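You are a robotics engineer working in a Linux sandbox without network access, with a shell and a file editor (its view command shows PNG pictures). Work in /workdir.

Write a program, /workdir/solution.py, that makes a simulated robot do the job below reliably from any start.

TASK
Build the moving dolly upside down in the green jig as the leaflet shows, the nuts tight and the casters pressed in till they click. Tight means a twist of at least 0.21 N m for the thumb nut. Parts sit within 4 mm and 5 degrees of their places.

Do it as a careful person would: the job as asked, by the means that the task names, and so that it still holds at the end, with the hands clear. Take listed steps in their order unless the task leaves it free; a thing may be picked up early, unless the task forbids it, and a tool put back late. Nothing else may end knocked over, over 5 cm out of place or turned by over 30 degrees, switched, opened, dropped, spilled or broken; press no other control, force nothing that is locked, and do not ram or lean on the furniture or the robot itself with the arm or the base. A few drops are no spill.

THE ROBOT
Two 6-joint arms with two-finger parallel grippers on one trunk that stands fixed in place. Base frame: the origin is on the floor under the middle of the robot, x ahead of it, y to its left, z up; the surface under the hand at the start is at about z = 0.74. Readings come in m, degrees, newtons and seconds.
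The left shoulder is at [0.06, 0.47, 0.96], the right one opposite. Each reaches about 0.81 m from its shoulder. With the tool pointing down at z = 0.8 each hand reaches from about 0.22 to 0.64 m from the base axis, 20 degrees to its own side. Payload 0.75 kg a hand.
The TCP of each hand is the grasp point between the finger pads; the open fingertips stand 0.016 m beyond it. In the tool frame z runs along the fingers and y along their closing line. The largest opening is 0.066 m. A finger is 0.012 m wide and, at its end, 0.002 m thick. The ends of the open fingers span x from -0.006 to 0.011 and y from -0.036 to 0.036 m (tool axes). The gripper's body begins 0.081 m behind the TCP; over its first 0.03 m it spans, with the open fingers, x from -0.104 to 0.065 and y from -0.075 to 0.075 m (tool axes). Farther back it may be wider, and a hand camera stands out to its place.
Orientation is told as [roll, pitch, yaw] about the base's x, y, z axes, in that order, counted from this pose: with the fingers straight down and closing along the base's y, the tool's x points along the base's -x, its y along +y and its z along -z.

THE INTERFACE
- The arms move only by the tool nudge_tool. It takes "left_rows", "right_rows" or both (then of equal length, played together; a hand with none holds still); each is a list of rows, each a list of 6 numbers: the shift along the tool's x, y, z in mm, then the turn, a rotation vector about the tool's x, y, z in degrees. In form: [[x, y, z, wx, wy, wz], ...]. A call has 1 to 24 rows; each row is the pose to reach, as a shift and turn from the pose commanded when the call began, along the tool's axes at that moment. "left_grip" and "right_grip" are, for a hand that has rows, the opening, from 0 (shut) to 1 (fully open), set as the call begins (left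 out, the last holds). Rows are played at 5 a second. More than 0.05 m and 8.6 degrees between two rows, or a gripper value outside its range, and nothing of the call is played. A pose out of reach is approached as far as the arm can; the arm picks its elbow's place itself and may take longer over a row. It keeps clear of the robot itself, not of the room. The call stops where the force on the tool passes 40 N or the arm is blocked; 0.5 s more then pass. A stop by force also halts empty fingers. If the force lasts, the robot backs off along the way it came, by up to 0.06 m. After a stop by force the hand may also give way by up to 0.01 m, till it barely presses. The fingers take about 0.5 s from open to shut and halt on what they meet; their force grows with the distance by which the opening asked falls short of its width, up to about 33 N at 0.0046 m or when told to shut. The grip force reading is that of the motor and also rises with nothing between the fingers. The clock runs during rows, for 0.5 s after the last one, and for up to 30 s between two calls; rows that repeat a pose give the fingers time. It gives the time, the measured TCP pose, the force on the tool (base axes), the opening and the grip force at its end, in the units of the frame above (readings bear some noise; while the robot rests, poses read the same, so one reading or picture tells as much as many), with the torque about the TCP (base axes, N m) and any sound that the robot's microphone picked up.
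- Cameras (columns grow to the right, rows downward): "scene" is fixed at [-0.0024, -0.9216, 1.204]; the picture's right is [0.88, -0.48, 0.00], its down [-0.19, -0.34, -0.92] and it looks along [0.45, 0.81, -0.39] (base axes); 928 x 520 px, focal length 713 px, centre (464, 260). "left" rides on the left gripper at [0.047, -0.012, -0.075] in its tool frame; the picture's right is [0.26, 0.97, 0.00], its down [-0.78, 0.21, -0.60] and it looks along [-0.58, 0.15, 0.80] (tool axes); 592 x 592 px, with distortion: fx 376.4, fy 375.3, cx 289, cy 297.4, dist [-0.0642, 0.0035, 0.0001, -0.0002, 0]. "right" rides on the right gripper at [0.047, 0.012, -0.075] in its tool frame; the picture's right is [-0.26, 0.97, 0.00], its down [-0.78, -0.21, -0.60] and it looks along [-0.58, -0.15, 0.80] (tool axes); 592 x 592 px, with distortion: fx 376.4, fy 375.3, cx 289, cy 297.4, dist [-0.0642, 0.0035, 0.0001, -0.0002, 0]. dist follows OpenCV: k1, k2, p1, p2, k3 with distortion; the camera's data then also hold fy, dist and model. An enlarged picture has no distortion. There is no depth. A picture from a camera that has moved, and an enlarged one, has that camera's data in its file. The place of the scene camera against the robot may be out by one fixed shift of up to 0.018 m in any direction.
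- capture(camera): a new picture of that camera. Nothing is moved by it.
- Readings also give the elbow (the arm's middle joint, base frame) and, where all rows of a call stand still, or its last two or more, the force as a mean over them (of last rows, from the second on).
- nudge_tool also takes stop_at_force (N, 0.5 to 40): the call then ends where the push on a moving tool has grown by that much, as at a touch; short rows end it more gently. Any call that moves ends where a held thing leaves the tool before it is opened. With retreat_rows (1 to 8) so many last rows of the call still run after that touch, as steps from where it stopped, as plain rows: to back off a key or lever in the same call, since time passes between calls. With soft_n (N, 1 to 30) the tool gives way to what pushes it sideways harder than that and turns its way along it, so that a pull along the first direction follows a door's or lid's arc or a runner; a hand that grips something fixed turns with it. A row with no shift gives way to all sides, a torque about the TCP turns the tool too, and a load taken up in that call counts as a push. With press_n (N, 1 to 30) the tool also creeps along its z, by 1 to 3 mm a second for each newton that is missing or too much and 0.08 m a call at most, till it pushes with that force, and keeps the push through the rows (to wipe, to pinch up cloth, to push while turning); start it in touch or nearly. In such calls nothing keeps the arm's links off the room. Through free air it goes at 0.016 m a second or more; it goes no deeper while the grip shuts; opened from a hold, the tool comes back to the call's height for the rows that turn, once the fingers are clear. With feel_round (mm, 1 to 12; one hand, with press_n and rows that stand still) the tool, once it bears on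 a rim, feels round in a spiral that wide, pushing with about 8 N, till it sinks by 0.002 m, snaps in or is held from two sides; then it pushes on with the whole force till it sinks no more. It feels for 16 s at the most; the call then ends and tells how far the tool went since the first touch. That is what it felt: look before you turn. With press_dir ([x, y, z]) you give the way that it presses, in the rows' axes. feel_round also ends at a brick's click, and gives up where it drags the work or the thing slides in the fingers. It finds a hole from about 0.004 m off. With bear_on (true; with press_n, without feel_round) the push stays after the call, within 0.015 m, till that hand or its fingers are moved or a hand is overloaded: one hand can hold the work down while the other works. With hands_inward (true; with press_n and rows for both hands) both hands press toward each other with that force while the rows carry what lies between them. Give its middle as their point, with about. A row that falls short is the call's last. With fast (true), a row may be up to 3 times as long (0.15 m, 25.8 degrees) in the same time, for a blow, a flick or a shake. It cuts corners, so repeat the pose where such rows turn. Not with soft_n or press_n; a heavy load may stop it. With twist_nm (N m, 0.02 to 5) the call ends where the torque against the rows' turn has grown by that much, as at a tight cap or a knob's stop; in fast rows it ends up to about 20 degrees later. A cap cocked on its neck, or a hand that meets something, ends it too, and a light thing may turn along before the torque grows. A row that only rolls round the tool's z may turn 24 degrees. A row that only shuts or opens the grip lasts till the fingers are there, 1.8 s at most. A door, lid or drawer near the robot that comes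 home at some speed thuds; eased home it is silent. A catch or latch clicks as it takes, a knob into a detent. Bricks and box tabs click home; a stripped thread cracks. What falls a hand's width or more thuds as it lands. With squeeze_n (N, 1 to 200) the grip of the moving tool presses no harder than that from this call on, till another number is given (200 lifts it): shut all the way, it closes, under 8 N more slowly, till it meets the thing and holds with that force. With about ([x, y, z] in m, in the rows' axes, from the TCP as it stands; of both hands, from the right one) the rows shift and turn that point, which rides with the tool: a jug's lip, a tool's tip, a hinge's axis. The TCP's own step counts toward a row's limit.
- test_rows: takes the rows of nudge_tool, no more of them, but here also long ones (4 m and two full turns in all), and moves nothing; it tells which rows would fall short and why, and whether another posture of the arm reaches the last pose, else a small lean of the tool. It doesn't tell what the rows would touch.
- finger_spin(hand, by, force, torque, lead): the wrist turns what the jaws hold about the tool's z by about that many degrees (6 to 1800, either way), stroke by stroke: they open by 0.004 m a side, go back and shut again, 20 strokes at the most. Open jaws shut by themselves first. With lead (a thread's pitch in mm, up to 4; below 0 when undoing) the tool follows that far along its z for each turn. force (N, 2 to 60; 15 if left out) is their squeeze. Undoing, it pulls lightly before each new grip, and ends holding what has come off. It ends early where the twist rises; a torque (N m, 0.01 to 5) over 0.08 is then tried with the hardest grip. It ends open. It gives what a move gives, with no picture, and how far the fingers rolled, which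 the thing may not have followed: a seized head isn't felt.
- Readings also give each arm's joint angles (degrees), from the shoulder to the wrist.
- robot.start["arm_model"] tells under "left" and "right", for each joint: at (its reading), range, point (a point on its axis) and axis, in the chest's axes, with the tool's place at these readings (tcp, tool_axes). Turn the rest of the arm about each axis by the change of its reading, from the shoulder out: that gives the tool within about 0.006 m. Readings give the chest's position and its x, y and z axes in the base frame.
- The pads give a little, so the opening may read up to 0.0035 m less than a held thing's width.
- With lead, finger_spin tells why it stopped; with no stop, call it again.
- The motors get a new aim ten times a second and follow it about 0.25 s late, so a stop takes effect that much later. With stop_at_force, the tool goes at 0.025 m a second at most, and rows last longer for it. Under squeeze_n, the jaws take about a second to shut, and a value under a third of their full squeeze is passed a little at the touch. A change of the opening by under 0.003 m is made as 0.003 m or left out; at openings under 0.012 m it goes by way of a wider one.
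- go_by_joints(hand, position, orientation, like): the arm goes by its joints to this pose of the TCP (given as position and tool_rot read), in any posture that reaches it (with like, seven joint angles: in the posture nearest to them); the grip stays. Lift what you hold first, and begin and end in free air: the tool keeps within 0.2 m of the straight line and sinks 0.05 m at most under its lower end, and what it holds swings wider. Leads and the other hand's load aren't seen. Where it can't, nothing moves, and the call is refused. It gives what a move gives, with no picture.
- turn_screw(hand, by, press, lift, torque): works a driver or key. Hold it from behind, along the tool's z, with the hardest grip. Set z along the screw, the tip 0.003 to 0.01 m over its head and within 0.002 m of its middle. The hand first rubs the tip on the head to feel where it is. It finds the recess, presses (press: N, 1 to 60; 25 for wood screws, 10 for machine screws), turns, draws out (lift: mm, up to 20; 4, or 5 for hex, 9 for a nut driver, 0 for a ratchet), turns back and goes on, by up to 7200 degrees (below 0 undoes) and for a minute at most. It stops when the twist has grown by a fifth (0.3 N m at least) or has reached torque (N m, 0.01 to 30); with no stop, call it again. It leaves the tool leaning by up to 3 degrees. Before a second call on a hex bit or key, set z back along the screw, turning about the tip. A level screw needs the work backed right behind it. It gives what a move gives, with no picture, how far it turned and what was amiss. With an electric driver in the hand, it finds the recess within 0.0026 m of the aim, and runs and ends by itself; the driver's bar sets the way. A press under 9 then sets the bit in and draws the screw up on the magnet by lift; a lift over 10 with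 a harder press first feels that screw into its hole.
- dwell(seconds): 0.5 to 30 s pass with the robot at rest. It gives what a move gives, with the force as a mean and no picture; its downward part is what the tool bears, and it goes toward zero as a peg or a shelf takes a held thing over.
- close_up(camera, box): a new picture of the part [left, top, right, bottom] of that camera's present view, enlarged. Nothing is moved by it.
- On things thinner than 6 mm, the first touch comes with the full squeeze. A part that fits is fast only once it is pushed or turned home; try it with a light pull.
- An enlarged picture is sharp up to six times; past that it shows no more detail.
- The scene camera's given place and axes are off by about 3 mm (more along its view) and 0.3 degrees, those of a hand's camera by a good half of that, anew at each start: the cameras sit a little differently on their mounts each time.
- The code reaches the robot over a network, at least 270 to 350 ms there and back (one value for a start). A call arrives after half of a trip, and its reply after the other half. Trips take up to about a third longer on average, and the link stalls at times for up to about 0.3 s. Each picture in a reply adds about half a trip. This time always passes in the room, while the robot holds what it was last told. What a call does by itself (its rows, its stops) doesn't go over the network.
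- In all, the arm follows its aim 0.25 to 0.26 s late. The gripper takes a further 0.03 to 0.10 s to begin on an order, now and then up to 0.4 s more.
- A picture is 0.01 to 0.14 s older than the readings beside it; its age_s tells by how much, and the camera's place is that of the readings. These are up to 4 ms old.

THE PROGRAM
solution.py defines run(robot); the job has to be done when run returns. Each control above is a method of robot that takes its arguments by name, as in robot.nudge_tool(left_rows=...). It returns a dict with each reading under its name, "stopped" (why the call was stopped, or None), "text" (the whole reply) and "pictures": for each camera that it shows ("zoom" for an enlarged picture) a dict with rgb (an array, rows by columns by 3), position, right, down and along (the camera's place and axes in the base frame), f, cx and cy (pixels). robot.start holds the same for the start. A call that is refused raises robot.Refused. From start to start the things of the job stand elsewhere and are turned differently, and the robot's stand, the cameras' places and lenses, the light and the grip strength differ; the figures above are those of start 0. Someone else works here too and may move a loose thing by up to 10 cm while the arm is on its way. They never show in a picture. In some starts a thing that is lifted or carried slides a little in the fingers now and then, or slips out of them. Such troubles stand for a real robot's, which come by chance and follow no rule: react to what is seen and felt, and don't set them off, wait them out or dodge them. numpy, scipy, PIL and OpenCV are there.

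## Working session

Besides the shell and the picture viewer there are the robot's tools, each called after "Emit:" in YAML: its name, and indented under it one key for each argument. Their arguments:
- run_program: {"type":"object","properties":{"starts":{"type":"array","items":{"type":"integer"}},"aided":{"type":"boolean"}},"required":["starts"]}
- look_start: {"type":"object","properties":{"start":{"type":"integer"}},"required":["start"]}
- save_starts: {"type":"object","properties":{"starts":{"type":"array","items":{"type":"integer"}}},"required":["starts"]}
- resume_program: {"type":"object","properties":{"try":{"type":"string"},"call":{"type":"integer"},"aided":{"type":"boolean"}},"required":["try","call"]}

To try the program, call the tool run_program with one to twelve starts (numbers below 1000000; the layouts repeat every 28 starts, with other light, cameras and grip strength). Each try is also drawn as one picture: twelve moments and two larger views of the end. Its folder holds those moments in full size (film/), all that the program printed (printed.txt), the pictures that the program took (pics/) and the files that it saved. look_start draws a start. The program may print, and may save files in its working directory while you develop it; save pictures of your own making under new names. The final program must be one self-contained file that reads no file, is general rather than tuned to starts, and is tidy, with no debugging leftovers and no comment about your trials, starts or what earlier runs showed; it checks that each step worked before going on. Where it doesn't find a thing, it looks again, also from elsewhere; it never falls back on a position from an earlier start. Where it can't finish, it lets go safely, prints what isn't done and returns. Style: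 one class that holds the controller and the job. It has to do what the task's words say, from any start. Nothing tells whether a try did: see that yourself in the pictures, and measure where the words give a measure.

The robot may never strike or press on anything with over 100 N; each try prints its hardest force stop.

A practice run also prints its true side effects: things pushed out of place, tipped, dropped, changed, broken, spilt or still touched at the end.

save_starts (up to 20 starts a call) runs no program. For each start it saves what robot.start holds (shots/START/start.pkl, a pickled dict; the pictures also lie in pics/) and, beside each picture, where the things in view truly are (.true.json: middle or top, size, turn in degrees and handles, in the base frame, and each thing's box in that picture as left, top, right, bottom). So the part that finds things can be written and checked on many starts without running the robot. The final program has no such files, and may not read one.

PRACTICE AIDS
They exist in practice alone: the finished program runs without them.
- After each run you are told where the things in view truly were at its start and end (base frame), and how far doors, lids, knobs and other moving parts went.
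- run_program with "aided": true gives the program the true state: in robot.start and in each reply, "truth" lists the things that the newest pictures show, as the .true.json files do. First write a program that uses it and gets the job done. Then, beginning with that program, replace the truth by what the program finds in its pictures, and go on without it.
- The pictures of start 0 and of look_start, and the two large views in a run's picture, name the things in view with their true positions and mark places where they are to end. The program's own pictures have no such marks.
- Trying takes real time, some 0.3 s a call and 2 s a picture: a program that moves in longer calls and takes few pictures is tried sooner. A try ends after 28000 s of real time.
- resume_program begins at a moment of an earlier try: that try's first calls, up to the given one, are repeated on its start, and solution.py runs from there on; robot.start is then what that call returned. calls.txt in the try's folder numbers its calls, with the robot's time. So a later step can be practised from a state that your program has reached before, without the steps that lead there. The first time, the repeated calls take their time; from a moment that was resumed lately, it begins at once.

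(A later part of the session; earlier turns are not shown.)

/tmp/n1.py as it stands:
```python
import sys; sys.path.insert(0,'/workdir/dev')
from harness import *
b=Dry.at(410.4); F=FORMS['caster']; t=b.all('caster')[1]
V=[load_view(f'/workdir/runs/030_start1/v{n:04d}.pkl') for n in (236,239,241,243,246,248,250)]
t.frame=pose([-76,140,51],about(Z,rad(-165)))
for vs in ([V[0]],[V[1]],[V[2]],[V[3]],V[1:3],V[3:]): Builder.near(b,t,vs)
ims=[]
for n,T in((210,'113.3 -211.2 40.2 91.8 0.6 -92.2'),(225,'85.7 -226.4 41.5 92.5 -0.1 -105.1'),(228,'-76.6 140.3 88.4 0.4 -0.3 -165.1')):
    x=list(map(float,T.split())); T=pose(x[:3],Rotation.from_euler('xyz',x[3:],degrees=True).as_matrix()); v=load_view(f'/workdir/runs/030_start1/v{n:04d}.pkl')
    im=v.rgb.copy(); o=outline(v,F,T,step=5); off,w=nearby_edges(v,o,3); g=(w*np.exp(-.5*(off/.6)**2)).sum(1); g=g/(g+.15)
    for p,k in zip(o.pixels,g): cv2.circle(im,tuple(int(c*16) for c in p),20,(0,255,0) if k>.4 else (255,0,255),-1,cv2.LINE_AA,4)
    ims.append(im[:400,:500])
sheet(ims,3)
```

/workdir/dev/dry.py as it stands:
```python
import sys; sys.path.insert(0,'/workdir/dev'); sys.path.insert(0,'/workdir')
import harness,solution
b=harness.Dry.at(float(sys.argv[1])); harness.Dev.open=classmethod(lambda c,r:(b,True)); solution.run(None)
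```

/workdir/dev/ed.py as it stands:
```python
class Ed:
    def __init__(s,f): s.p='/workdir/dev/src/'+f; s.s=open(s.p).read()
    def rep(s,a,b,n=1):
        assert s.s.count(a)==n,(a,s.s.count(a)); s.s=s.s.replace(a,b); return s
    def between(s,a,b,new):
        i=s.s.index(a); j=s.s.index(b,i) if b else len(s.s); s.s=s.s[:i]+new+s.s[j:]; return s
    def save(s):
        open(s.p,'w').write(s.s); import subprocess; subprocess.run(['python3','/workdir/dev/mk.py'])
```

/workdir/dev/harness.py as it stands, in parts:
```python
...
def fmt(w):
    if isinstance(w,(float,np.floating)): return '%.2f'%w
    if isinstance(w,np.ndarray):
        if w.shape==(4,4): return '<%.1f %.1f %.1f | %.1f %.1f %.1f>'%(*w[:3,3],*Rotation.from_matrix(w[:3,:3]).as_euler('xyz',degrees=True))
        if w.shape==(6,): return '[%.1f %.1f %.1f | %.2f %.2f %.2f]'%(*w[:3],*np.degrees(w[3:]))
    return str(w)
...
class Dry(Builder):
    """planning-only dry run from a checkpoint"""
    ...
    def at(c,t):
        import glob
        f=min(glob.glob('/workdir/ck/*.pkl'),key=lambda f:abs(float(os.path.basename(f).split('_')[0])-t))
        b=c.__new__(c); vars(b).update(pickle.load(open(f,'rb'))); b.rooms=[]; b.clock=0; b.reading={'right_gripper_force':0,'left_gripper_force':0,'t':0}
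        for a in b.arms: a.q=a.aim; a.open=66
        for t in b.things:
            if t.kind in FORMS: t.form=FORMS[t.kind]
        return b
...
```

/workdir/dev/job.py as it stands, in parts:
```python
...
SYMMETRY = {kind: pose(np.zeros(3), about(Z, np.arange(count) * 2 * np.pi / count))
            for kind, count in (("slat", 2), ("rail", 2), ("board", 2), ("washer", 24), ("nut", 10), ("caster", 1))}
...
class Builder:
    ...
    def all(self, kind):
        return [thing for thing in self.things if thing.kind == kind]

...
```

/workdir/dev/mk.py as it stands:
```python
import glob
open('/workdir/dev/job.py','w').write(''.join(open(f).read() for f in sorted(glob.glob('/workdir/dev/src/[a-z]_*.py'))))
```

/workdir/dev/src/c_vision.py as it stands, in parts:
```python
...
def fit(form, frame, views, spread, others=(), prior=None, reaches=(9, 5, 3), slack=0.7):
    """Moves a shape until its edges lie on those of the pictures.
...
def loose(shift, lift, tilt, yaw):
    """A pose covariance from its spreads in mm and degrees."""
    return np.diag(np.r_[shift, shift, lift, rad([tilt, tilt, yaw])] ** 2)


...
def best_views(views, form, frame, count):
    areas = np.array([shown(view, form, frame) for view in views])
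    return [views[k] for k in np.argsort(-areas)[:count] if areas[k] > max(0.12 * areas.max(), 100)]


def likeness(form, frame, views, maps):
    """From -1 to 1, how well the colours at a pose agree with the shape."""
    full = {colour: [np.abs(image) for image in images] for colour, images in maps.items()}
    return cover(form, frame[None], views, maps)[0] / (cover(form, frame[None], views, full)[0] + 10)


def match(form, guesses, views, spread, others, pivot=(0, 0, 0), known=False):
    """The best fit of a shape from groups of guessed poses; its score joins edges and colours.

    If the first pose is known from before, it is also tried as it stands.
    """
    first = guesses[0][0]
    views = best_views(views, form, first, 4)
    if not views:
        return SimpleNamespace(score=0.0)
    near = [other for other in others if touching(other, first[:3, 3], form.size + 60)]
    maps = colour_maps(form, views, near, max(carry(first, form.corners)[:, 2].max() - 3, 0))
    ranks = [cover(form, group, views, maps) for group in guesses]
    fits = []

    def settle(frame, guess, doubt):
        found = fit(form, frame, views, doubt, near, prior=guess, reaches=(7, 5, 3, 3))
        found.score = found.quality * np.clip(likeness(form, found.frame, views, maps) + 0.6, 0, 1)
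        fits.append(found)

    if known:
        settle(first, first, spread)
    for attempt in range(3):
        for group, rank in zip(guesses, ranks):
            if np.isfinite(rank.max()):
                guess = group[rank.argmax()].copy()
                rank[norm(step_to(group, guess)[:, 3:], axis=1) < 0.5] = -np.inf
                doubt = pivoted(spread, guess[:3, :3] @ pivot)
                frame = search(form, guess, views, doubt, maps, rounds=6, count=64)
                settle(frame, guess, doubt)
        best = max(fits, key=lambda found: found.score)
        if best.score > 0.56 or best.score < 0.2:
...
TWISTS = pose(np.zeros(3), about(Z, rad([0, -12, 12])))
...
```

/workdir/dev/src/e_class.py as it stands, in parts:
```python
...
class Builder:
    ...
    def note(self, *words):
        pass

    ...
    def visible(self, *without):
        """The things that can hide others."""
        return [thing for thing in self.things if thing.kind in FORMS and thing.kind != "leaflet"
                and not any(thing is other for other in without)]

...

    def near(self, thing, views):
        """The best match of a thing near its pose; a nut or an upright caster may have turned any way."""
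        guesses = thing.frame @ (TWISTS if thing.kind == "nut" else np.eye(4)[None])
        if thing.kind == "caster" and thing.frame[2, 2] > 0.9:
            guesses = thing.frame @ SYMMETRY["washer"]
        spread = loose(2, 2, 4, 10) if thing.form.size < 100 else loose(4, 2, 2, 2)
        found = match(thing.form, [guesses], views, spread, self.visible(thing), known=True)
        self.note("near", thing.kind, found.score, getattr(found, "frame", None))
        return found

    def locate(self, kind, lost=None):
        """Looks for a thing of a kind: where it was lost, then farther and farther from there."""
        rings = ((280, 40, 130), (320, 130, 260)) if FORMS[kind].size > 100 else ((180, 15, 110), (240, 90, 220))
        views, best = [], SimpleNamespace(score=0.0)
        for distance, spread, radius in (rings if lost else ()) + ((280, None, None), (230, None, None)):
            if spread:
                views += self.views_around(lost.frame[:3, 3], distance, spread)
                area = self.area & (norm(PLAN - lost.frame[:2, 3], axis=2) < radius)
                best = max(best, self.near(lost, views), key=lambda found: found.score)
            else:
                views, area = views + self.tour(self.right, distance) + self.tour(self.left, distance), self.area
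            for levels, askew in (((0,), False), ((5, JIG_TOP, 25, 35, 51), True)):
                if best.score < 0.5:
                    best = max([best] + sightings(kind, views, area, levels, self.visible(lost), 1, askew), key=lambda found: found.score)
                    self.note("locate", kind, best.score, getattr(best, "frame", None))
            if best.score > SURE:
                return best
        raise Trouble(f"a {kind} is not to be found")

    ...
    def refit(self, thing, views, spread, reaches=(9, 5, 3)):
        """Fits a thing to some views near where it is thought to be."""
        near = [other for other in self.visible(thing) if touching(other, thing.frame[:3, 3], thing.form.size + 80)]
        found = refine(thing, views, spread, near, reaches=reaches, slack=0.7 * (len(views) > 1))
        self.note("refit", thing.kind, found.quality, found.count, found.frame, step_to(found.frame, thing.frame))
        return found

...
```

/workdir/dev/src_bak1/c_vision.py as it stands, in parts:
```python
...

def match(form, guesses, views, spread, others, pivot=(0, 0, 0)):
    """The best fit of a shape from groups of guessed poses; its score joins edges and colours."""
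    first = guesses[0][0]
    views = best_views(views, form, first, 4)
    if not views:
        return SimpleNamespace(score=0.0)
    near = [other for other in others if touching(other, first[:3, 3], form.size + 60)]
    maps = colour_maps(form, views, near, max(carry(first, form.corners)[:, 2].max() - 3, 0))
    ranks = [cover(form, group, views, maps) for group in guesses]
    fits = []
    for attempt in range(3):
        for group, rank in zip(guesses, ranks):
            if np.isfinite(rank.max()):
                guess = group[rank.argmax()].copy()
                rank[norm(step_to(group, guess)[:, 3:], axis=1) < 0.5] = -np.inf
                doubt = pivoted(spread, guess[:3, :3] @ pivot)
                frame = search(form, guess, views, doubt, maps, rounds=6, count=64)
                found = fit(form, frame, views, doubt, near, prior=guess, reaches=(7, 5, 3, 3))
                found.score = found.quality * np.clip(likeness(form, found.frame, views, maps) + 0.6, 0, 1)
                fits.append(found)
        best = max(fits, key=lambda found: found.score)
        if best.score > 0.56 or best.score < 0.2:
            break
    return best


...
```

View /workdir/m.png

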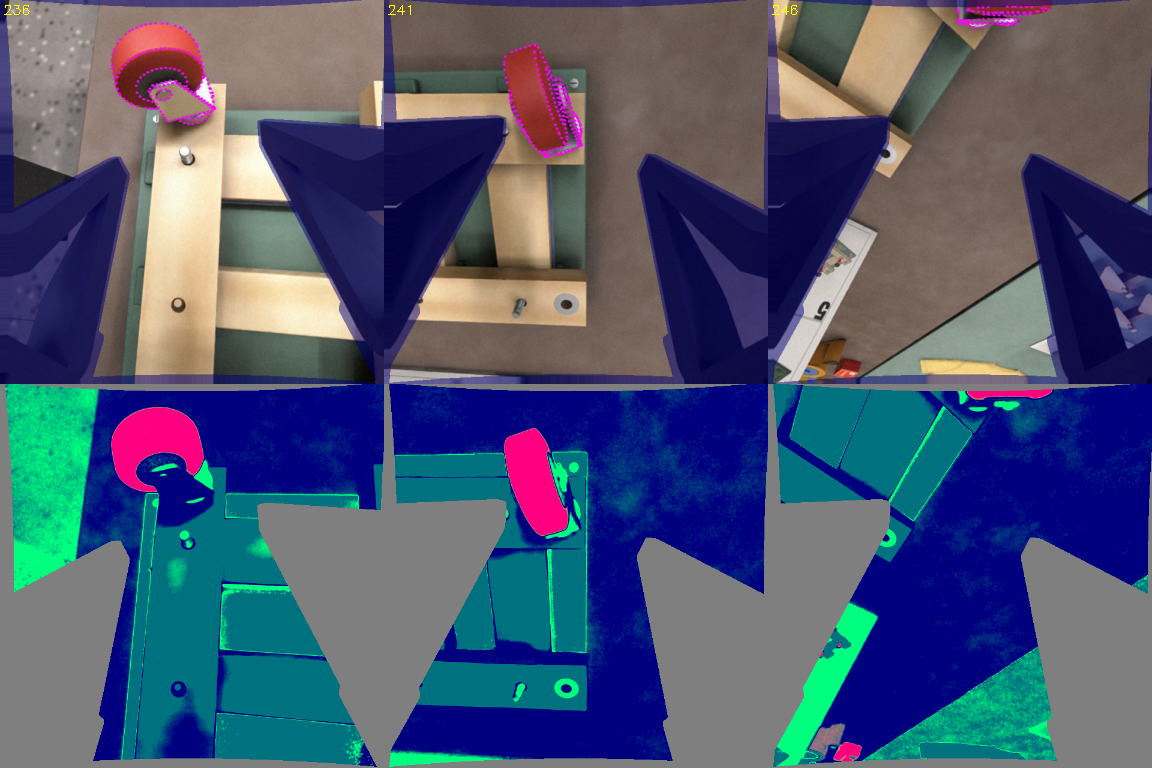

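```bash
cd /workdir/dev; python3 - <<'EOF'
from ed import Ed
Ed('c_vision.py').rep('''                settle(frame, guess, doubt)
''','''                found = fit(form, frame, views, doubt, near, prior=guess, reaches=(7, 5, 3, 3))
                found.score = found.quality * np.clip(likeness(form, found.frame, views, maps) + 0.6, 0, 1)
                fits.append(found)
''').between('''
    def settle(frame, guess, doubt):''','''    for attempt in range(3):
''','').rep("def match(form, guesses, views, spread, others, pivot=(0, 0, 0), known=False):\n    \"\"\"The best fit of a shape from groups of guessed poses; its score joins edges and colours.\n\n    If the first pose is known from before, it is also tried as it stands.\n    \"\"\"","def match(form, guesses, views, spread, others, pivot=(0, 0, 0)):\n    \"\"\"The best fit of a shape from groups of guessed poses; its score joins edges and colours.\"\"\"").save()
Ed('e_class.py').between("    def near(self, thing, views):","    def locate(",'''    def near(self, thing, views):
        """The best match of a thing near its pose; a nut or an upright caster may have turned any way."""
        spread = loose(2, 2, 4, 10) if thing.form.size < 100 else loose(4, 2, 2, 2)
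        guesses = thing.frame @ (TWISTS if thing.kind == "nut" else np.eye(4)[None])
        if thing.kind == "caster":
            found = self.refit(thing, best_views(views, thing.form, thing.frame, 3) or views[:1], spread)
            found.score = found.quality
            if found.score > 0.5:
                return found
            if thing.frame[2, 2] > 0.9:
                guesses = thing.frame @ SYMMETRY["washer"]
        found = match(thing.form, [guesses], views, spread, self.visible(thing))
        self.note("near", thing.kind, found.score, getattr(found, "frame", None))
        return found

''').save()
EOF
cd /workdir; sed -n '/^def match/,/^def pivoted/p' dev/job.py | head -14; sed -i 's/^b=Dry.at(410.4)/b=Dry.at(410.4); b.refit=lambda *a,**k:Builder.refit(b,*a,**k)/' /tmp/n1.py; python3 /tmp/n1.py; python3 dev/dry.py 410.4 2>&1 | tail -22 | cut -c1-150
```

```text
def match(form, guesses, views, spread, others, pivot=(0, 0, 0)):
    """The best fit of a shape from groups of guessed poses; its score joins edges and colours."""
    first = guesses[0][0]
    views = best_views(views, form, first, 4)
    if not views:
        return SimpleNamespace(score=0.0)
    near = [other for other in others if touching(other, first[:3, 3], form.size + 60)]
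    maps = colour_maps(form, views, near, max(carry(first, form.corners)[:, 2].max() - 3, 0))
    ranks = [cover(form, group, views, maps) for group in guesses]
    fits = []
    for attempt in range(3):
        for group, rank in zip(guesses, ranks):
            if np.isfinite(rank.max()):
                guess = group[rank.argmax()].copy()
  0 c1 refit caster 0.62 264 <-75.3 140.8 54.1 | -0.1 0.3 -164.2> [0.7 0.8 3.1 | 0.21 -0.27 0.82]
  0 c1 refit caster 0.49 201 <-75.3 140.5 53.9 | 0.5 0.4 -164.0> [0.7 0.5 2.9 | -0.41 -0.51 0.98]
  0 c1 near caster 0.36 <-75.3 138.8 53.8 | 3.3 -0.1 -165.4>
  0 c1 refit caster 0.51 283 <-75.9 140.9 53.3 | -0.6 -0.2 -164.8> [0.1 0.9 2.3 | 0.50 0.33 0.21]
  0 c1 refit caster 0.17 253 <-75.7 139.9 50.3 | 0.3 -1.9 -164.7> [0.3 -0.1 -0.7 | -0.83 1.72 0.35]
  0 c1 near caster 0.40 <-80.5 135.7 53.1 | 9.2 1.6 126.7>
  0 c1 refit caster 0.47 521 <-75.8 140.8 53.6 | -0.3 -0.2 -164.7> [0.2 0.8 2.6 | 0.25 0.29 0.30]
  0 c1 near caster 0.41 <-75.5 138.8 53.6 | 2.0 -0.5 -165.1>
  0 c2 refit caster 0.17 606 <-75.5 140.2 50.6 | 1.1 -1.7 -161.6> [0.5 0.2 -0.4 | -1.56 1.28 3.37]
  0 c2 near caster 0.50 <-75.7 141.3 52.3 | 0.1 -0.6 127.1>
  61 c9 fetch caster left <-1.4 0.0 32.4 | 180.0 30.0 180.0> 27.00 <78.3 142.8 50.4 | 0.0 0.0 -90.0>
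  106 c9 DONE caster
  106 c12 plans inf 11.33
  106 c12 fetch caster right <2.5 15.1 12.3 | -172.7 44.8 95.2> 35.00 <-78.1 -142.7 59.3 | 0.0 0.0 -120.0>
  150 c12 plans 1.53 1.53
  150 c12 fetch caster right <12.3 0.0 31.0 | 180.0 -20.0 180.0> 27.00 <-77.6 141.3 51.7 | 0.0 0.0 -90.0>
  192 c12 DONE caster
  192 c15 plans inf 14.88
  192 c15 fetch caster right <-6.6 10.2 -13.2 | -180.0 -87.0 -57.0> 9.20 <-33.3 -217.4 16.5 | 93.5 0.0 60.0>
  231 c18 plans inf 7.63
  231 c18 fetch caster right <2.1 17.8 9.6 | 172.7 -44.8 -84.8> 35.00 <-78.1 -142.7 59.3 | 0.0 0.0 -120.0>
  275 c19 plans 0.00 0.00
  275 c19 fetch caster right <7.0 0.0 33.0 | 180.0 0.0 180.0> 27.00 <79.1 -141.2 52.1 | 0.0 0.0 -90.0>
  312 c19 DONE caster
  312 c22 plans inf 12.96
  312 c22 fetch caster right <0.3 10.4 -2.1 | 10.3 -59.6 81.1> 35.00 <71.8 -258.0 16.5 | 93.5 0.0 -120.0>
  342 c24 plans inf 7.71
  342 c24 fetch caster right <2.1 17.8 9.6 | 172.7 -44.8 -84.8> 35.00 <-78.1 -142.7 59.3 | 0.0 0.0 -120.0>
  378 c24 plans 0.12 0.12
  378 c24 fetch caster right <7.0 0.0 33.0 | 180.0 0.0 180.0> 27.00 <-78.1 -142.7 51.3 | 0.0 0.0 -90.0>
  415 c25 DONE caster
  415 c25 MARK casters
```

```bash
cd /workdir/dev; python3 - <<'EOF'
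from ed import Ed
Ed('e_class.py').between("    def near(self, thing, views):","    def locate(",'''    def near(self, thing, views):
        """The best match of a thing near its pose; a nut or an upright caster may have turned any way."""
        spread = loose(2, 2, 4, 10) if thing.form.size < 100 else loose(4, 2, 2, 2)
        guesses, found = thing.frame @ (TWISTS if thing.kind == "nut" else np.eye(4)[None]), SimpleNamespace(score=0.0)
        if thing.kind == "caster":
            guesses = thing.frame @ SYMMETRY["washer"] if thing.frame[2, 2] > 0.9 else guesses
            found = self.refit(thing, best_views(views, thing.form, thing.frame, 3) or views[:1], spread)
            found.score = found.quality
        if found.score < 0.5:
            found = max(found, match(thing.form, [guesses], views, spread, self.visible(thing)), key=lambda found: found.score)
        self.note("near", thing.kind, found.score, getattr(found, "frame", None))
        return found

''').save()
EOF
```

```text
(no output)
```

Emit:
resume_program:
  try: "022_start1"
  call: 202

```text
start 1: the program ran to its end; ended at 1312 s after 371 calls; force stops 1, the hardest at 40 N; side effects: none; picture: runs/031_start1/film.png
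truly, at the start (base frame, m): middle slat middle [0.625, -0.126, 0.759], turned -3.0 degrees; carpeted rail middle [0.379, -0.32, 0.767], turned -90.0 degrees; long board middle [0.495, 0.145, 0.749], turned 1.0 degrees; carpeted rail middle [0.514, 0.36, 0.767], turned 51.0 degrees; long board middle [0.473, 0.223, 0.749], turned 2.0 degrees; washer middle [0.36, -0.493, 0.757], turned -90.0 degrees; washer middle [0.42, -0.493, 0.757], turned -90.0 degrees; washer middle [0.48, -0.493, 0.757], turned -90.0 degrees; washer middle [0.524, -0.495, 0.753], turned -90.0 degrees; thumb nut middle [0.63, -0.283, 0.747], turned -17.0 degrees; caster middle [0.545, -0.293, 0.755], turned -92.0 degrees; thumb nut middle [0.429, -0.443, 0.747], turned 120.0 degrees; caster middle [0.284, -0.465, 0.755], turned -34.0 degrees; thumb nut middle [0.62, -0.494, 0.747], turned 113.0 degrees; caster middle [0.622, -0.389, 0.755], turned -4.0 degrees; thumb nut middle [0.533, -0.454, 0.747], turned 163.0 degrees
truly, at the end (base frame, m): middle slat middle [0.445, -0.077, 0.771], turned -90.0 degrees; carpeted rail middle [0.445, -0.177, 0.779], turned -90.0 degrees; long board middle [0.521, -0.077, 0.803], turned -91.0 degrees; carpeted rail middle [0.445, 0.022, 0.78], turned -90.0 degrees; long board middle [0.367, -0.077, 0.784], turned 90.0 degrees; washer middle [0.36, -0.493, 0.757], turned -90.0 degrees; washer middle [0.42, -0.493, 0.757], turned -90.0 degrees; washer middle [0.524, -0.495, 0.753], turned -90.0 degrees; caster middle [0.526, 0.064, 0.81], turned -89.0 degrees; thumb nut middle [0.429, -0.443, 0.747], turned 120.0 degrees; caster middle [0.284, -0.465, 0.755], turned -34.0 degrees; thumb nut middle [0.62, -0.494, 0.747], turned 113.0 degrees; caster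 middle [0.622, -0.389, 0.755], turned -4.0 degrees; caster middle [0.73, -0.371, 0.755], turned -16.0 degrees; second dolly wheel middle [0.28, -0.492, 0.754], turned to -0.0 degrees (shut 0.0, open 360.0); candle middle [0.335, 0.532, 0.777], turned -90.0 degrees
truly, parts that move: second dolly wheel turns from 0 (shut) to 360 (open) degrees: -0 at the start, -0 to -0 on the way, -0 at the end
the caster is not where it was
```

```bash
cd /workdir; W=190 dev/lg 031_start1 | grep -v follow | head -120
```

```text
202 410s resumed /workdir/ck/410.4_0.25_-0.50.pkl 1.44
202 410s MARK bars call 202
202 410s plans inf 14.91
202 410s fetch caster right <1.0 14.0 3.0 | 90.0 -84.8 0.0> 35.00 <84.2 -227.1 16.5 | 93.5 0.0 -105.0>
204 418s refit caster 0.68 343 <115.0 -212.1 16.6 | 92.6 -0.2 -91.3> [-1.1 0.4 1.4 | 0.43 -0.13 0.70]
208 426s closed 34.10 32.90 [-0.4 -0.7 0.0 | -0.13 -0.17 -0.11]
210 428s held caster 34.10 0.61 431 <114.0 -212.1 41.5 | 92.4 -0.5 -90.9> [1.1 1.9 -0.1 | 0.07 -0.33 0.45]
210 428s bring 0.01 <84.2 -227.1 16.5 | 93.5 0.0 -105.0>
212 431s held caster 34.10 0.64 426 <82.5 -226.7 44.4 | 93.0 -0.4 -104.8> [-0.0 0.0 -0.1 | -0.13 0.00 0.02]
217 439s refit caster 0.67 339 <85.1 -226.0 16.5 | 92.8 -0.0 -105.5> [0.9 1.1 0.0 | 0.19 0.71 -0.55]
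217 439s near caster 0.67 <85.1 -226.0 16.5 | 92.8 -0.0 -105.5>
217 439s plans inf 11.84
217 439s fetch caster right <2.1 17.8 9.6 | 172.7 -44.8 -84.8> 35.00 <-77.6 141.3 59.7 | 0.0 0.0 -165.0>
219 447s refit caster 0.64 274 <85.7 -227.0 16.2 | 93.2 0.1 -106.4> [0.5 -1.1 -0.3 | 0.01 -0.51 -0.89]
223 456s closed 33.50 33.40 [-0.2 0.3 -0.5 | 0.04 -0.08 -0.11]
225 458s held caster 33.50 0.56 429 <85.1 -228.0 41.7 | 93.2 -2.3 -106.6> [0.8 0.0 0.2 | -1.99 0.34 -0.28]
225 458s bring 1.50 <-77.6 141.3 59.7 | 0.0 0.0 -165.0>
228 466s held caster 33.50 0.60 429 <-77.5 141.3 88.5 | -0.0 -0.3 -165.3> [-0.1 -0.0 -0.1 | -0.03 0.20 -0.12]
228 466s offset 0.71 187 [1.5 -0.9 0.3 | -0.10 -0.03 -0.06]
232 472s held caster 33.50 0.58 430 <-75.6 140.5 62.6 | -0.1 -0.4 -165.1> [-0.2 0.0 -0.1 | -0.08 0.24 0.15]
232 472s over [0.5 0.1 2.6 | 0.09 0.45 -0.08]
236 478s refit caster 0.63 265 <-75.2 140.7 53.9 | -0.0 0.5 -165.6> [0.9 0.2 2.0 | 0.27 -0.48 -0.57]
236 478s near caster 0.63 <-75.2 140.7 53.9 | -0.0 0.5 -165.6>
236 478s plans 2.54 2.54
236 478s fetch caster left <-1.4 0.0 32.4 | 180.0 30.0 180.0> 27.00 <78.3 142.8 50.4 | 0.0 0.0 -90.0>
240 490s refit caster 0.55 346 <-75.5 140.6 54.6 | -0.3 -0.2 -166.8> [-0.3 -0.0 0.6 | 0.11 0.80 -1.18]
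244 498s closed 26.40 33.10 [-0.4 -0.0 -0.2 | 0.07 0.26 -0.09]
246 500s held caster 26.40 0.50 447 <-77.1 142.3 76.3 | -1.6 -0.1 -167.1> [0.1 0.3 -0.5 | 0.57 -0.55 -0.39]
246 500s bring 0.05 <78.3 142.8 50.4 | 0.0 0.0 -90.0>
248 505s held caster 26.40 0.54 450 <76.6 142.6 84.2 | -0.3 0.7 -89.4> [0.1 0.0 -0.1 | 0.21 -0.11 0.70]
248 505s offset 0.61 416 [1.1 -1.3 0.7 | -0.16 0.10 -0.14]
252 511s held caster 26.40 0.46 463 <78.8 142.7 61.9 | -0.9 0.7 -91.6> [-0.4 0.4 0.1 | 0.76 0.62 -1.73]
252 511s over [-0.5 1.2 10.8 | 0.83 0.74 -1.47]
254 514s held caster 26.40 0.47 471 <79.0 141.9 54.3 | -0.4 0.1 -90.9> [-0.2 0.1 0.1 | 0.10 0.25 -0.64]
254 514s over [-0.4 0.4 3.2 | 0.27 0.31 -0.75]
255 516s press 4 [6.1, -3.3, 11.9] [0.2 0.1 2.3 | -0.17 -0.07 -0.15]
256 517s press 8 [-1.9, 3.0, 15.0] [0.1 0.5 2.0 | 0.04 -0.23 -0.24]
257 519s   >> nudge_tool heard: snap
257 519s press 12 [-2.4, 1.7, 20.1] [-0.0 2.1 0.3 | 0.75 -0.32 -0.15]
258 520s press 16 [-5.3, 3.1, 22.0] [-0.6 8.0 -6.2 | 1.66 0.46 -0.23]
259 521s press 20 [3.6, -0.9, 26.2] [-1.3 11.2 -10.7 | 2.59 0.38 -0.73]
260 523s   >> nudge_tool stops so far: 1, the hardest at 40 N
260 523s   >> nudge_tool stopped in row 3 (left hand): the force on the tool passed its limit at 40 N (the readings are from after the stop); the commanded pose is now the measured one
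261 524s   >> go_by_joints stops so far: 1, the hardest at 40 N
261 524s TROUBLE the left arm was stopped: stopped in row 3 (left hand): the force on the tool passed its limit at 40 N (the readings are from after the stop); the commanded pose is now the 
262 527s   >> nudge_tool stops so far: 1, the hardest at 40 N
263 527s held caster 26.40 0.30 464 <75.2 151.3 74.6 | -1.3 -1.5 -90.0> [-0.1 -0.5 -0.2 | -4.26 0.00 0.95]
263 527s TROUBLE the caster has slipped
264 529s   >> nudge_tool stops so far: 1, the hardest at 40 N
265 532s   >> nudge_tool stops so far: 1, the hardest at 40 N
266 536s   >> nudge_tool stops so far: 1, the hardest at 40 N
268 539s   >> nudge_tool stops so far: 1, the hardest at 40 N
270 545s   >> nudge_tool stops so far: 1, the hardest at 40 N
271 545s refit caster 0.29 763 <77.1 148.2 67.2 | -0.9 -1.6 -89.3> [1.9 -3.5 -7.6 | -4.42 -0.36 1.60]
271 545s near caster 0.29 <77.1 148.2 67.2 | -0.9 -1.6 -89.3>
271 545s locate caster 0.29 <77.1 148.2 67.2 | -0.9 -1.6 -89.3>
271 545s locate caster 0.29 <77.1 148.2 67.2 | -0.9 -1.6 -89.3>
272 557s   >> nudge_tool stops so far: 1, the hardest at 40 N
273 558s   >> nudge_tool stops so far: 1, the hardest at 40 N
275 561s   >> nudge_tool stops so far: 1, the hardest at 40 N
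277 568s   >> nudge_tool stops so far: 1, the hardest at 40 N
278 568s refit caster 0.29 763 <77.1 148.2 67.2 | -0.9 -1.6 -89.3> [1.9 -3.5 -7.6 | -4.42 -0.36 1.60]
278 568s near caster 0.29 <77.1 148.2 67.2 | -0.9 -1.6 -89.3>
278 568s locate caster 0.29 <77.1 148.2 67.2 | -0.9 -1.6 -89.3>
278 568s locate caster 0.29 <77.1 148.2 67.2 | -0.9 -1.6 -89.3>
279 587s   >> nudge_tool stops so far: 1, the hardest at 40 N
280 591s   >> nudge_tool stops so far: 1, the hardest at 40 N
282 595s   >> nudge_tool stops so far: 1, the hardest at 40 N
284 598s   >> nudge_tool stops so far: 1, the hardest at 40 N
286 600s   >> nudge_tool stops so far: 1, the hardest at 40 N
288 603s   >> nudge_tool stops so far: 1, the hardest at 40 N
290 606s   >> nudge_tool stops so far: 1, the hardest at 40 N
292 609s   >> nudge_tool stops so far: 1, the hardest at 40 N
294 613s   >> nudge_tool stops so far: 1, the hardest at 40 N
295 617s   >> nudge_tool stops so far: 1, the hardest at 40 N
297 620s   >> nudge_tool stops so far: 1, the hardest at 40 N
299 623s   >> nudge_tool stops so far: 1, the hardest at 40 N
301 625s   >> nudge_tool stops so far: 1, the hardest at 40 N
303 628s   >> nudge_tool stops so far: 1, the hardest at 40 N
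304 628s locate caster 0.33 <-170.4 -368.8 20.8 | -94.9 3.6 -150.2>
304 628s locate caster 0.33 <-170.4 -368.8 20.8 | -94.9 3.6 -150.2>
305 643s   >> nudge_tool stops so far: 1, the hardest at 40 N
306 648s   >> nudge_tool stops so far: 1, the hardest at 40 N
308 651s   >> nudge_tool stops so far: 1, the hardest at 40 N
310 654s   >> nudge_tool stops so far: 1, the hardest at 40 N
312 657s   >> nudge_tool stops so far: 1, the hardest at 40 N
314 660s   >> nudge_tool stops so far: 1, the hardest at 40 N
316 662s   >> nudge_tool stops so far: 1, the hardest at 40 N
318 665s   >> nudge_tool stops so far: 1, the hardest at 40 N
320 669s   >> nudge_tool stops so far: 1, the hardest at 40 N
321 674s   >> nudge_tool stops so far: 1, the hardest at 40 N
323 676s   >> nudge_tool stops so far: 1, the hardest at 40 N
325 680s   >> nudge_tool stops so far: 1, the hardest at 40 N
327 682s   >> nudge_tool stops so far: 1, the hardest at 40 N
329 686s   >> nudge_tool stops so far: 1, the hardest at 40 N
330 686s locate caster 0.33 <-170.4 -368.8 20.8 | -94.9 3.6 -150.2>
330 686s locate caster 0.33 <-170.4 -368.8 20.8 | -94.9 3.6 -150.2>
330 686s TROUBLE a caster is not to be found
331 697s   >> nudge_tool stops so far: 1, the hardest at 40 N
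332 700s   >> nudge_tool stops so far: 1, the hardest at 40 N
333 703s   >> nudge_tool stops so far: 1, the hardest at 40 N
335 708s   >> nudge_tool stops so far: 1, the hardest at 40 N
337 712s   >> nudge_tool stops so far: 1, the hardest at 40 N
338 712s refit caster 0.20 815 <76.6 151.8 72.6 | -0.7 4.0 -91.2> [1.4 -0.0 -2.2 | 1.18 -0.61 -0.30]
338 712s near caster 0.20 <76.6 151.8 72.6 | -0.7 4.0 -91.2>
338 712s locate caster 0.20 <76.6 151.8 72.6 | -0.7 4.0 -91.2>
338 712s locate caster 0.22 <72.8 132.5 84.4 | 166.9 29.8 49.7>
339 722s   >> nudge_tool stops so far: 1, the hardest at 40 N
340 724s   >> nudge_tool stops so far: 1, the hardest at 40 N
342 728s   >> nudge_tool stops so far: 1, the hardest at 40 N
344 733s   >> nudge_tool stops so far: 1, the hardest at 40 N
345 733s refit caster 0.20 815 <76.6 151.8 72.6 | -0.7 4.0 -91.2> [1.4 -0.0 -2.2 | 1.18 -0.61 -0.30]
345 733s near caster 0.20 <76.6 151.8 72.6 | -0.7 4.0 -91.2>
345 733s locate caster 0.28 <261.3 88.0 9.5 | 40.7 44.0 -64.2>
345 733s locate caster 0.30 <251.9 2.0 19.2 | -64.8 47.3 33.3>
346 756s   >> nudge_tool stops so far: 1, the hardest at 40 N
347 760s   >> nudge_tool stops so far: 1, the hardest at 40 N
349 763s   >> nudge_tool stops so far: 1, the hardest at 40 N
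351 766s   >> nudge_tool stops so far: 1, the hardest at 40 N
353 769s   >> nudge_tool stops so far: 1, the hardest at 40 N
```

View /workdir/runs/031_start1/film.png

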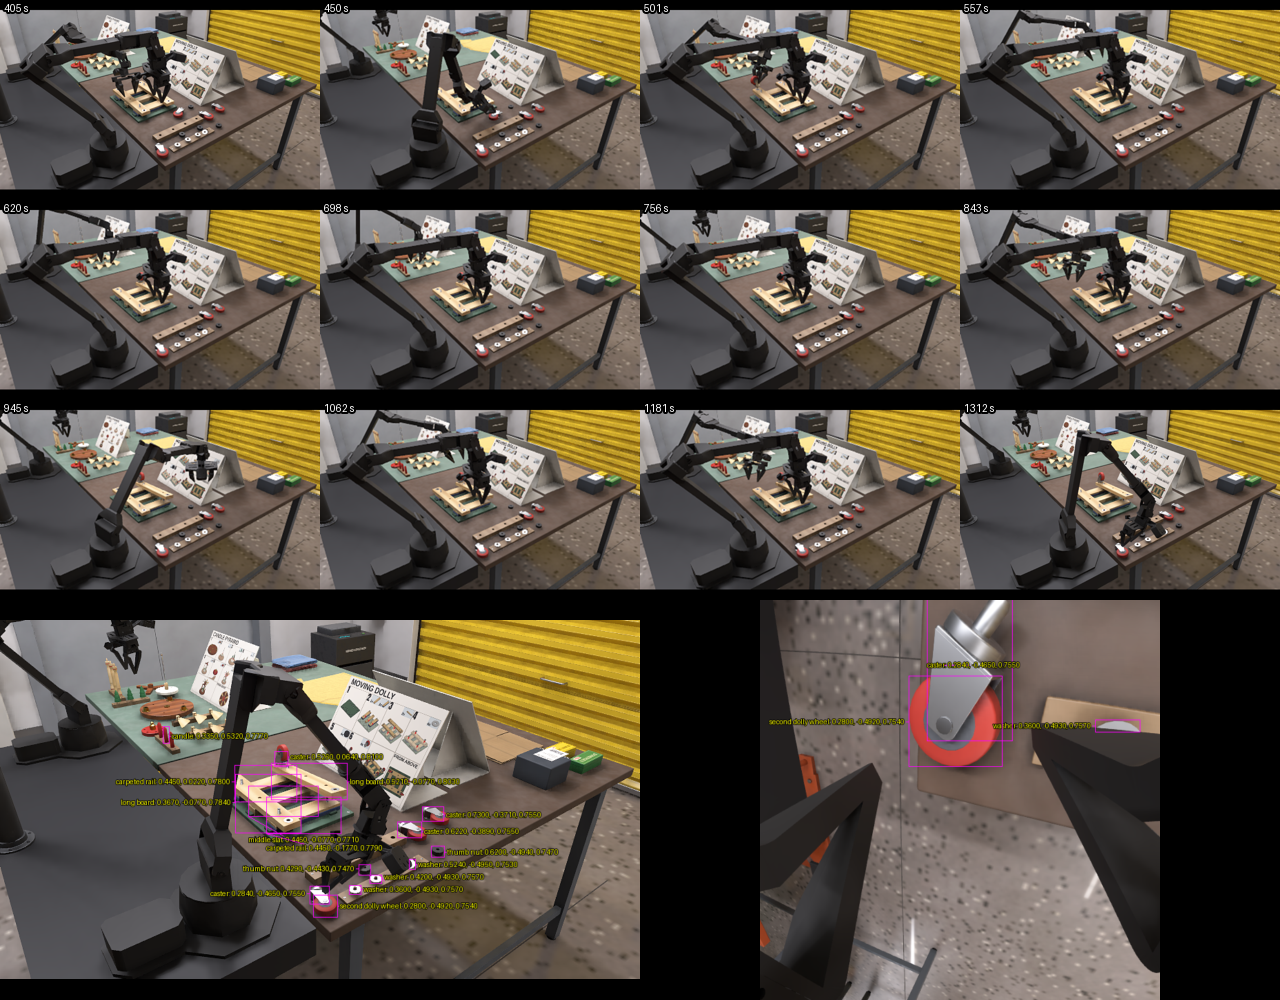

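```bash
cd /workdir; W=170 dev/lg 031_start1 | grep -v -E 'follow|stops so far' | tail -32; W=150 dev/lg 022_start1 ' caster ' | head; python3 - <<'EOF'
import sys; sys.path.insert(0,'/workdir/dev')
from harness import *
b=Dry.at(410.4)
for t in b.all('caster'): print(fmt(t.frame),getattr(t,'score',None))
EOF
```

```text
437 967s locate caster 0.33 <267.1 -21.5 -1.9 | 79.8 -46.3 -170.5>
463 1022s locate caster 0.33 <267.1 -21.5 -1.9 | 79.8 -46.3 -170.5>
463 1022s locate caster 0.33 <267.1 -21.5 -1.9 | 79.8 -46.3 -170.5>
463 1022s TROUBLE a caster is not to be found
471 1047s refit caster 0.29 765 <76.3 148.4 68.5 | -0.5 -2.6 -88.3> [1.0 -3.4 -6.3 | -5.35 -0.79 2.64]
471 1047s near caster 0.29 <76.3 148.4 68.5 | -0.5 -2.6 -88.3>
471 1047s locate caster 0.33 <76.5 125.9 -28.2 | 41.2 -46.8 82.8>
471 1047s locate caster 0.33 <76.5 125.9 -28.2 | 41.2 -46.8 82.8>
477 1070s refit caster 0.29 765 <76.3 148.4 68.5 | -0.5 -2.6 -88.3> [1.0 -3.4 -6.3 | -5.35 -0.79 2.64]
477 1070s near caster 0.29 <76.3 148.4 68.5 | -0.5 -2.6 -88.3>
477 1070s locate caster 0.33 <76.5 125.9 -28.2 | 41.2 -46.8 82.8>
477 1070s locate caster 0.33 <76.5 125.9 -28.2 | 41.2 -46.8 82.8>
503 1132s locate caster 0.33 <76.5 125.9 -28.2 | 41.2 -46.8 82.8>
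503 1132s locate caster 0.33 <76.5 125.9 -28.2 | 41.2 -46.8 82.8>
529 1192s locate caster 0.33 <76.5 125.9 -28.2 | 41.2 -46.8 82.8>
529 1192s locate caster 0.33 <76.5 125.9 -28.2 | 41.2 -46.8 82.8>
529 1192s TROUBLE a caster is not to be found
537 1217s refit caster 0.29 780 <77.1 148.2 69.7 | -1.3 -1.0 -89.0> [1.9 -3.6 -5.2 | -3.78 0.05 1.91]
537 1217s near caster 0.29 <77.1 148.2 69.7 | -1.3 -1.0 -89.0>
537 1217s locate caster 0.29 <77.1 148.2 69.7 | -1.3 -1.0 -89.0>
537 1217s locate caster 0.29 <77.1 148.2 69.7 | -1.3 -1.0 -89.0>
544 1237s refit caster 0.29 780 <77.1 148.2 69.7 | -1.3 -1.0 -89.0> [1.9 -3.6 -5.2 | -3.78 0.05 1.91]
544 1237s near caster 0.29 <77.1 148.2 69.7 | -1.3 -1.0 -89.0>
544 1237s locate caster 0.29 <77.1 148.2 69.7 | -1.3 -1.0 -89.0>
544 1237s locate caster 0.30 <261.6 -7.6 3.5 | -50.8 31.5 52.8>
570 1293s locate caster 0.30 <261.6 -7.6 3.5 | -50.8 31.5 52.8>
570 1293s locate caster 0.43 <-165.8 -371.5 2.0 | 68.0 1.2 -21.6>
570 1293s plans inf 21.64
570 1293s fetch caster right <23.2 8.4 48.2 | -117.4 38.5 140.3> 50.00 <65.7 -185.3 16.5 | 93.5 0.0 -30.0>
573 1311s refit caster 0.36 188 <-164.2 -372.0 1.0 | 72.7 2.2 -23.3> [1.7 -0.5 -1.0 | 4.67 -0.79 -1.85]
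573 1311s TROUBLE the caster is not where it was
573 1311s TROUBLE the caster is not where it was
62 131s caster <173.9 -295.0 16.2 | 92.7 -0.4 -4.4> 0.65
62 131s caster <116.1 -212.5 15.3 | 92.5 -0.6 -92.0> 0.62
62 131s caster <-155.6 -371.3 15.4 | 92.1 0.6 -33.8> 0.58
62 131s caster <286.2 -277.2 15.1 | 92.9 -1.6 -16.7> 0.57
<173.9 -295.0 16.2 | 92.7 -0.4 -4.4> 0.6521650384147653
<116.1 -212.5 15.3 | 92.5 -0.6 -92.0> 0.6196811699269196
<-155.6 -371.3 15.4 | 92.1 0.6 -33.8> 0.5760383264400092
<286.2 -277.2 15.1 | 92.9 -1.6 -16.7> 0.5692991657081065
```

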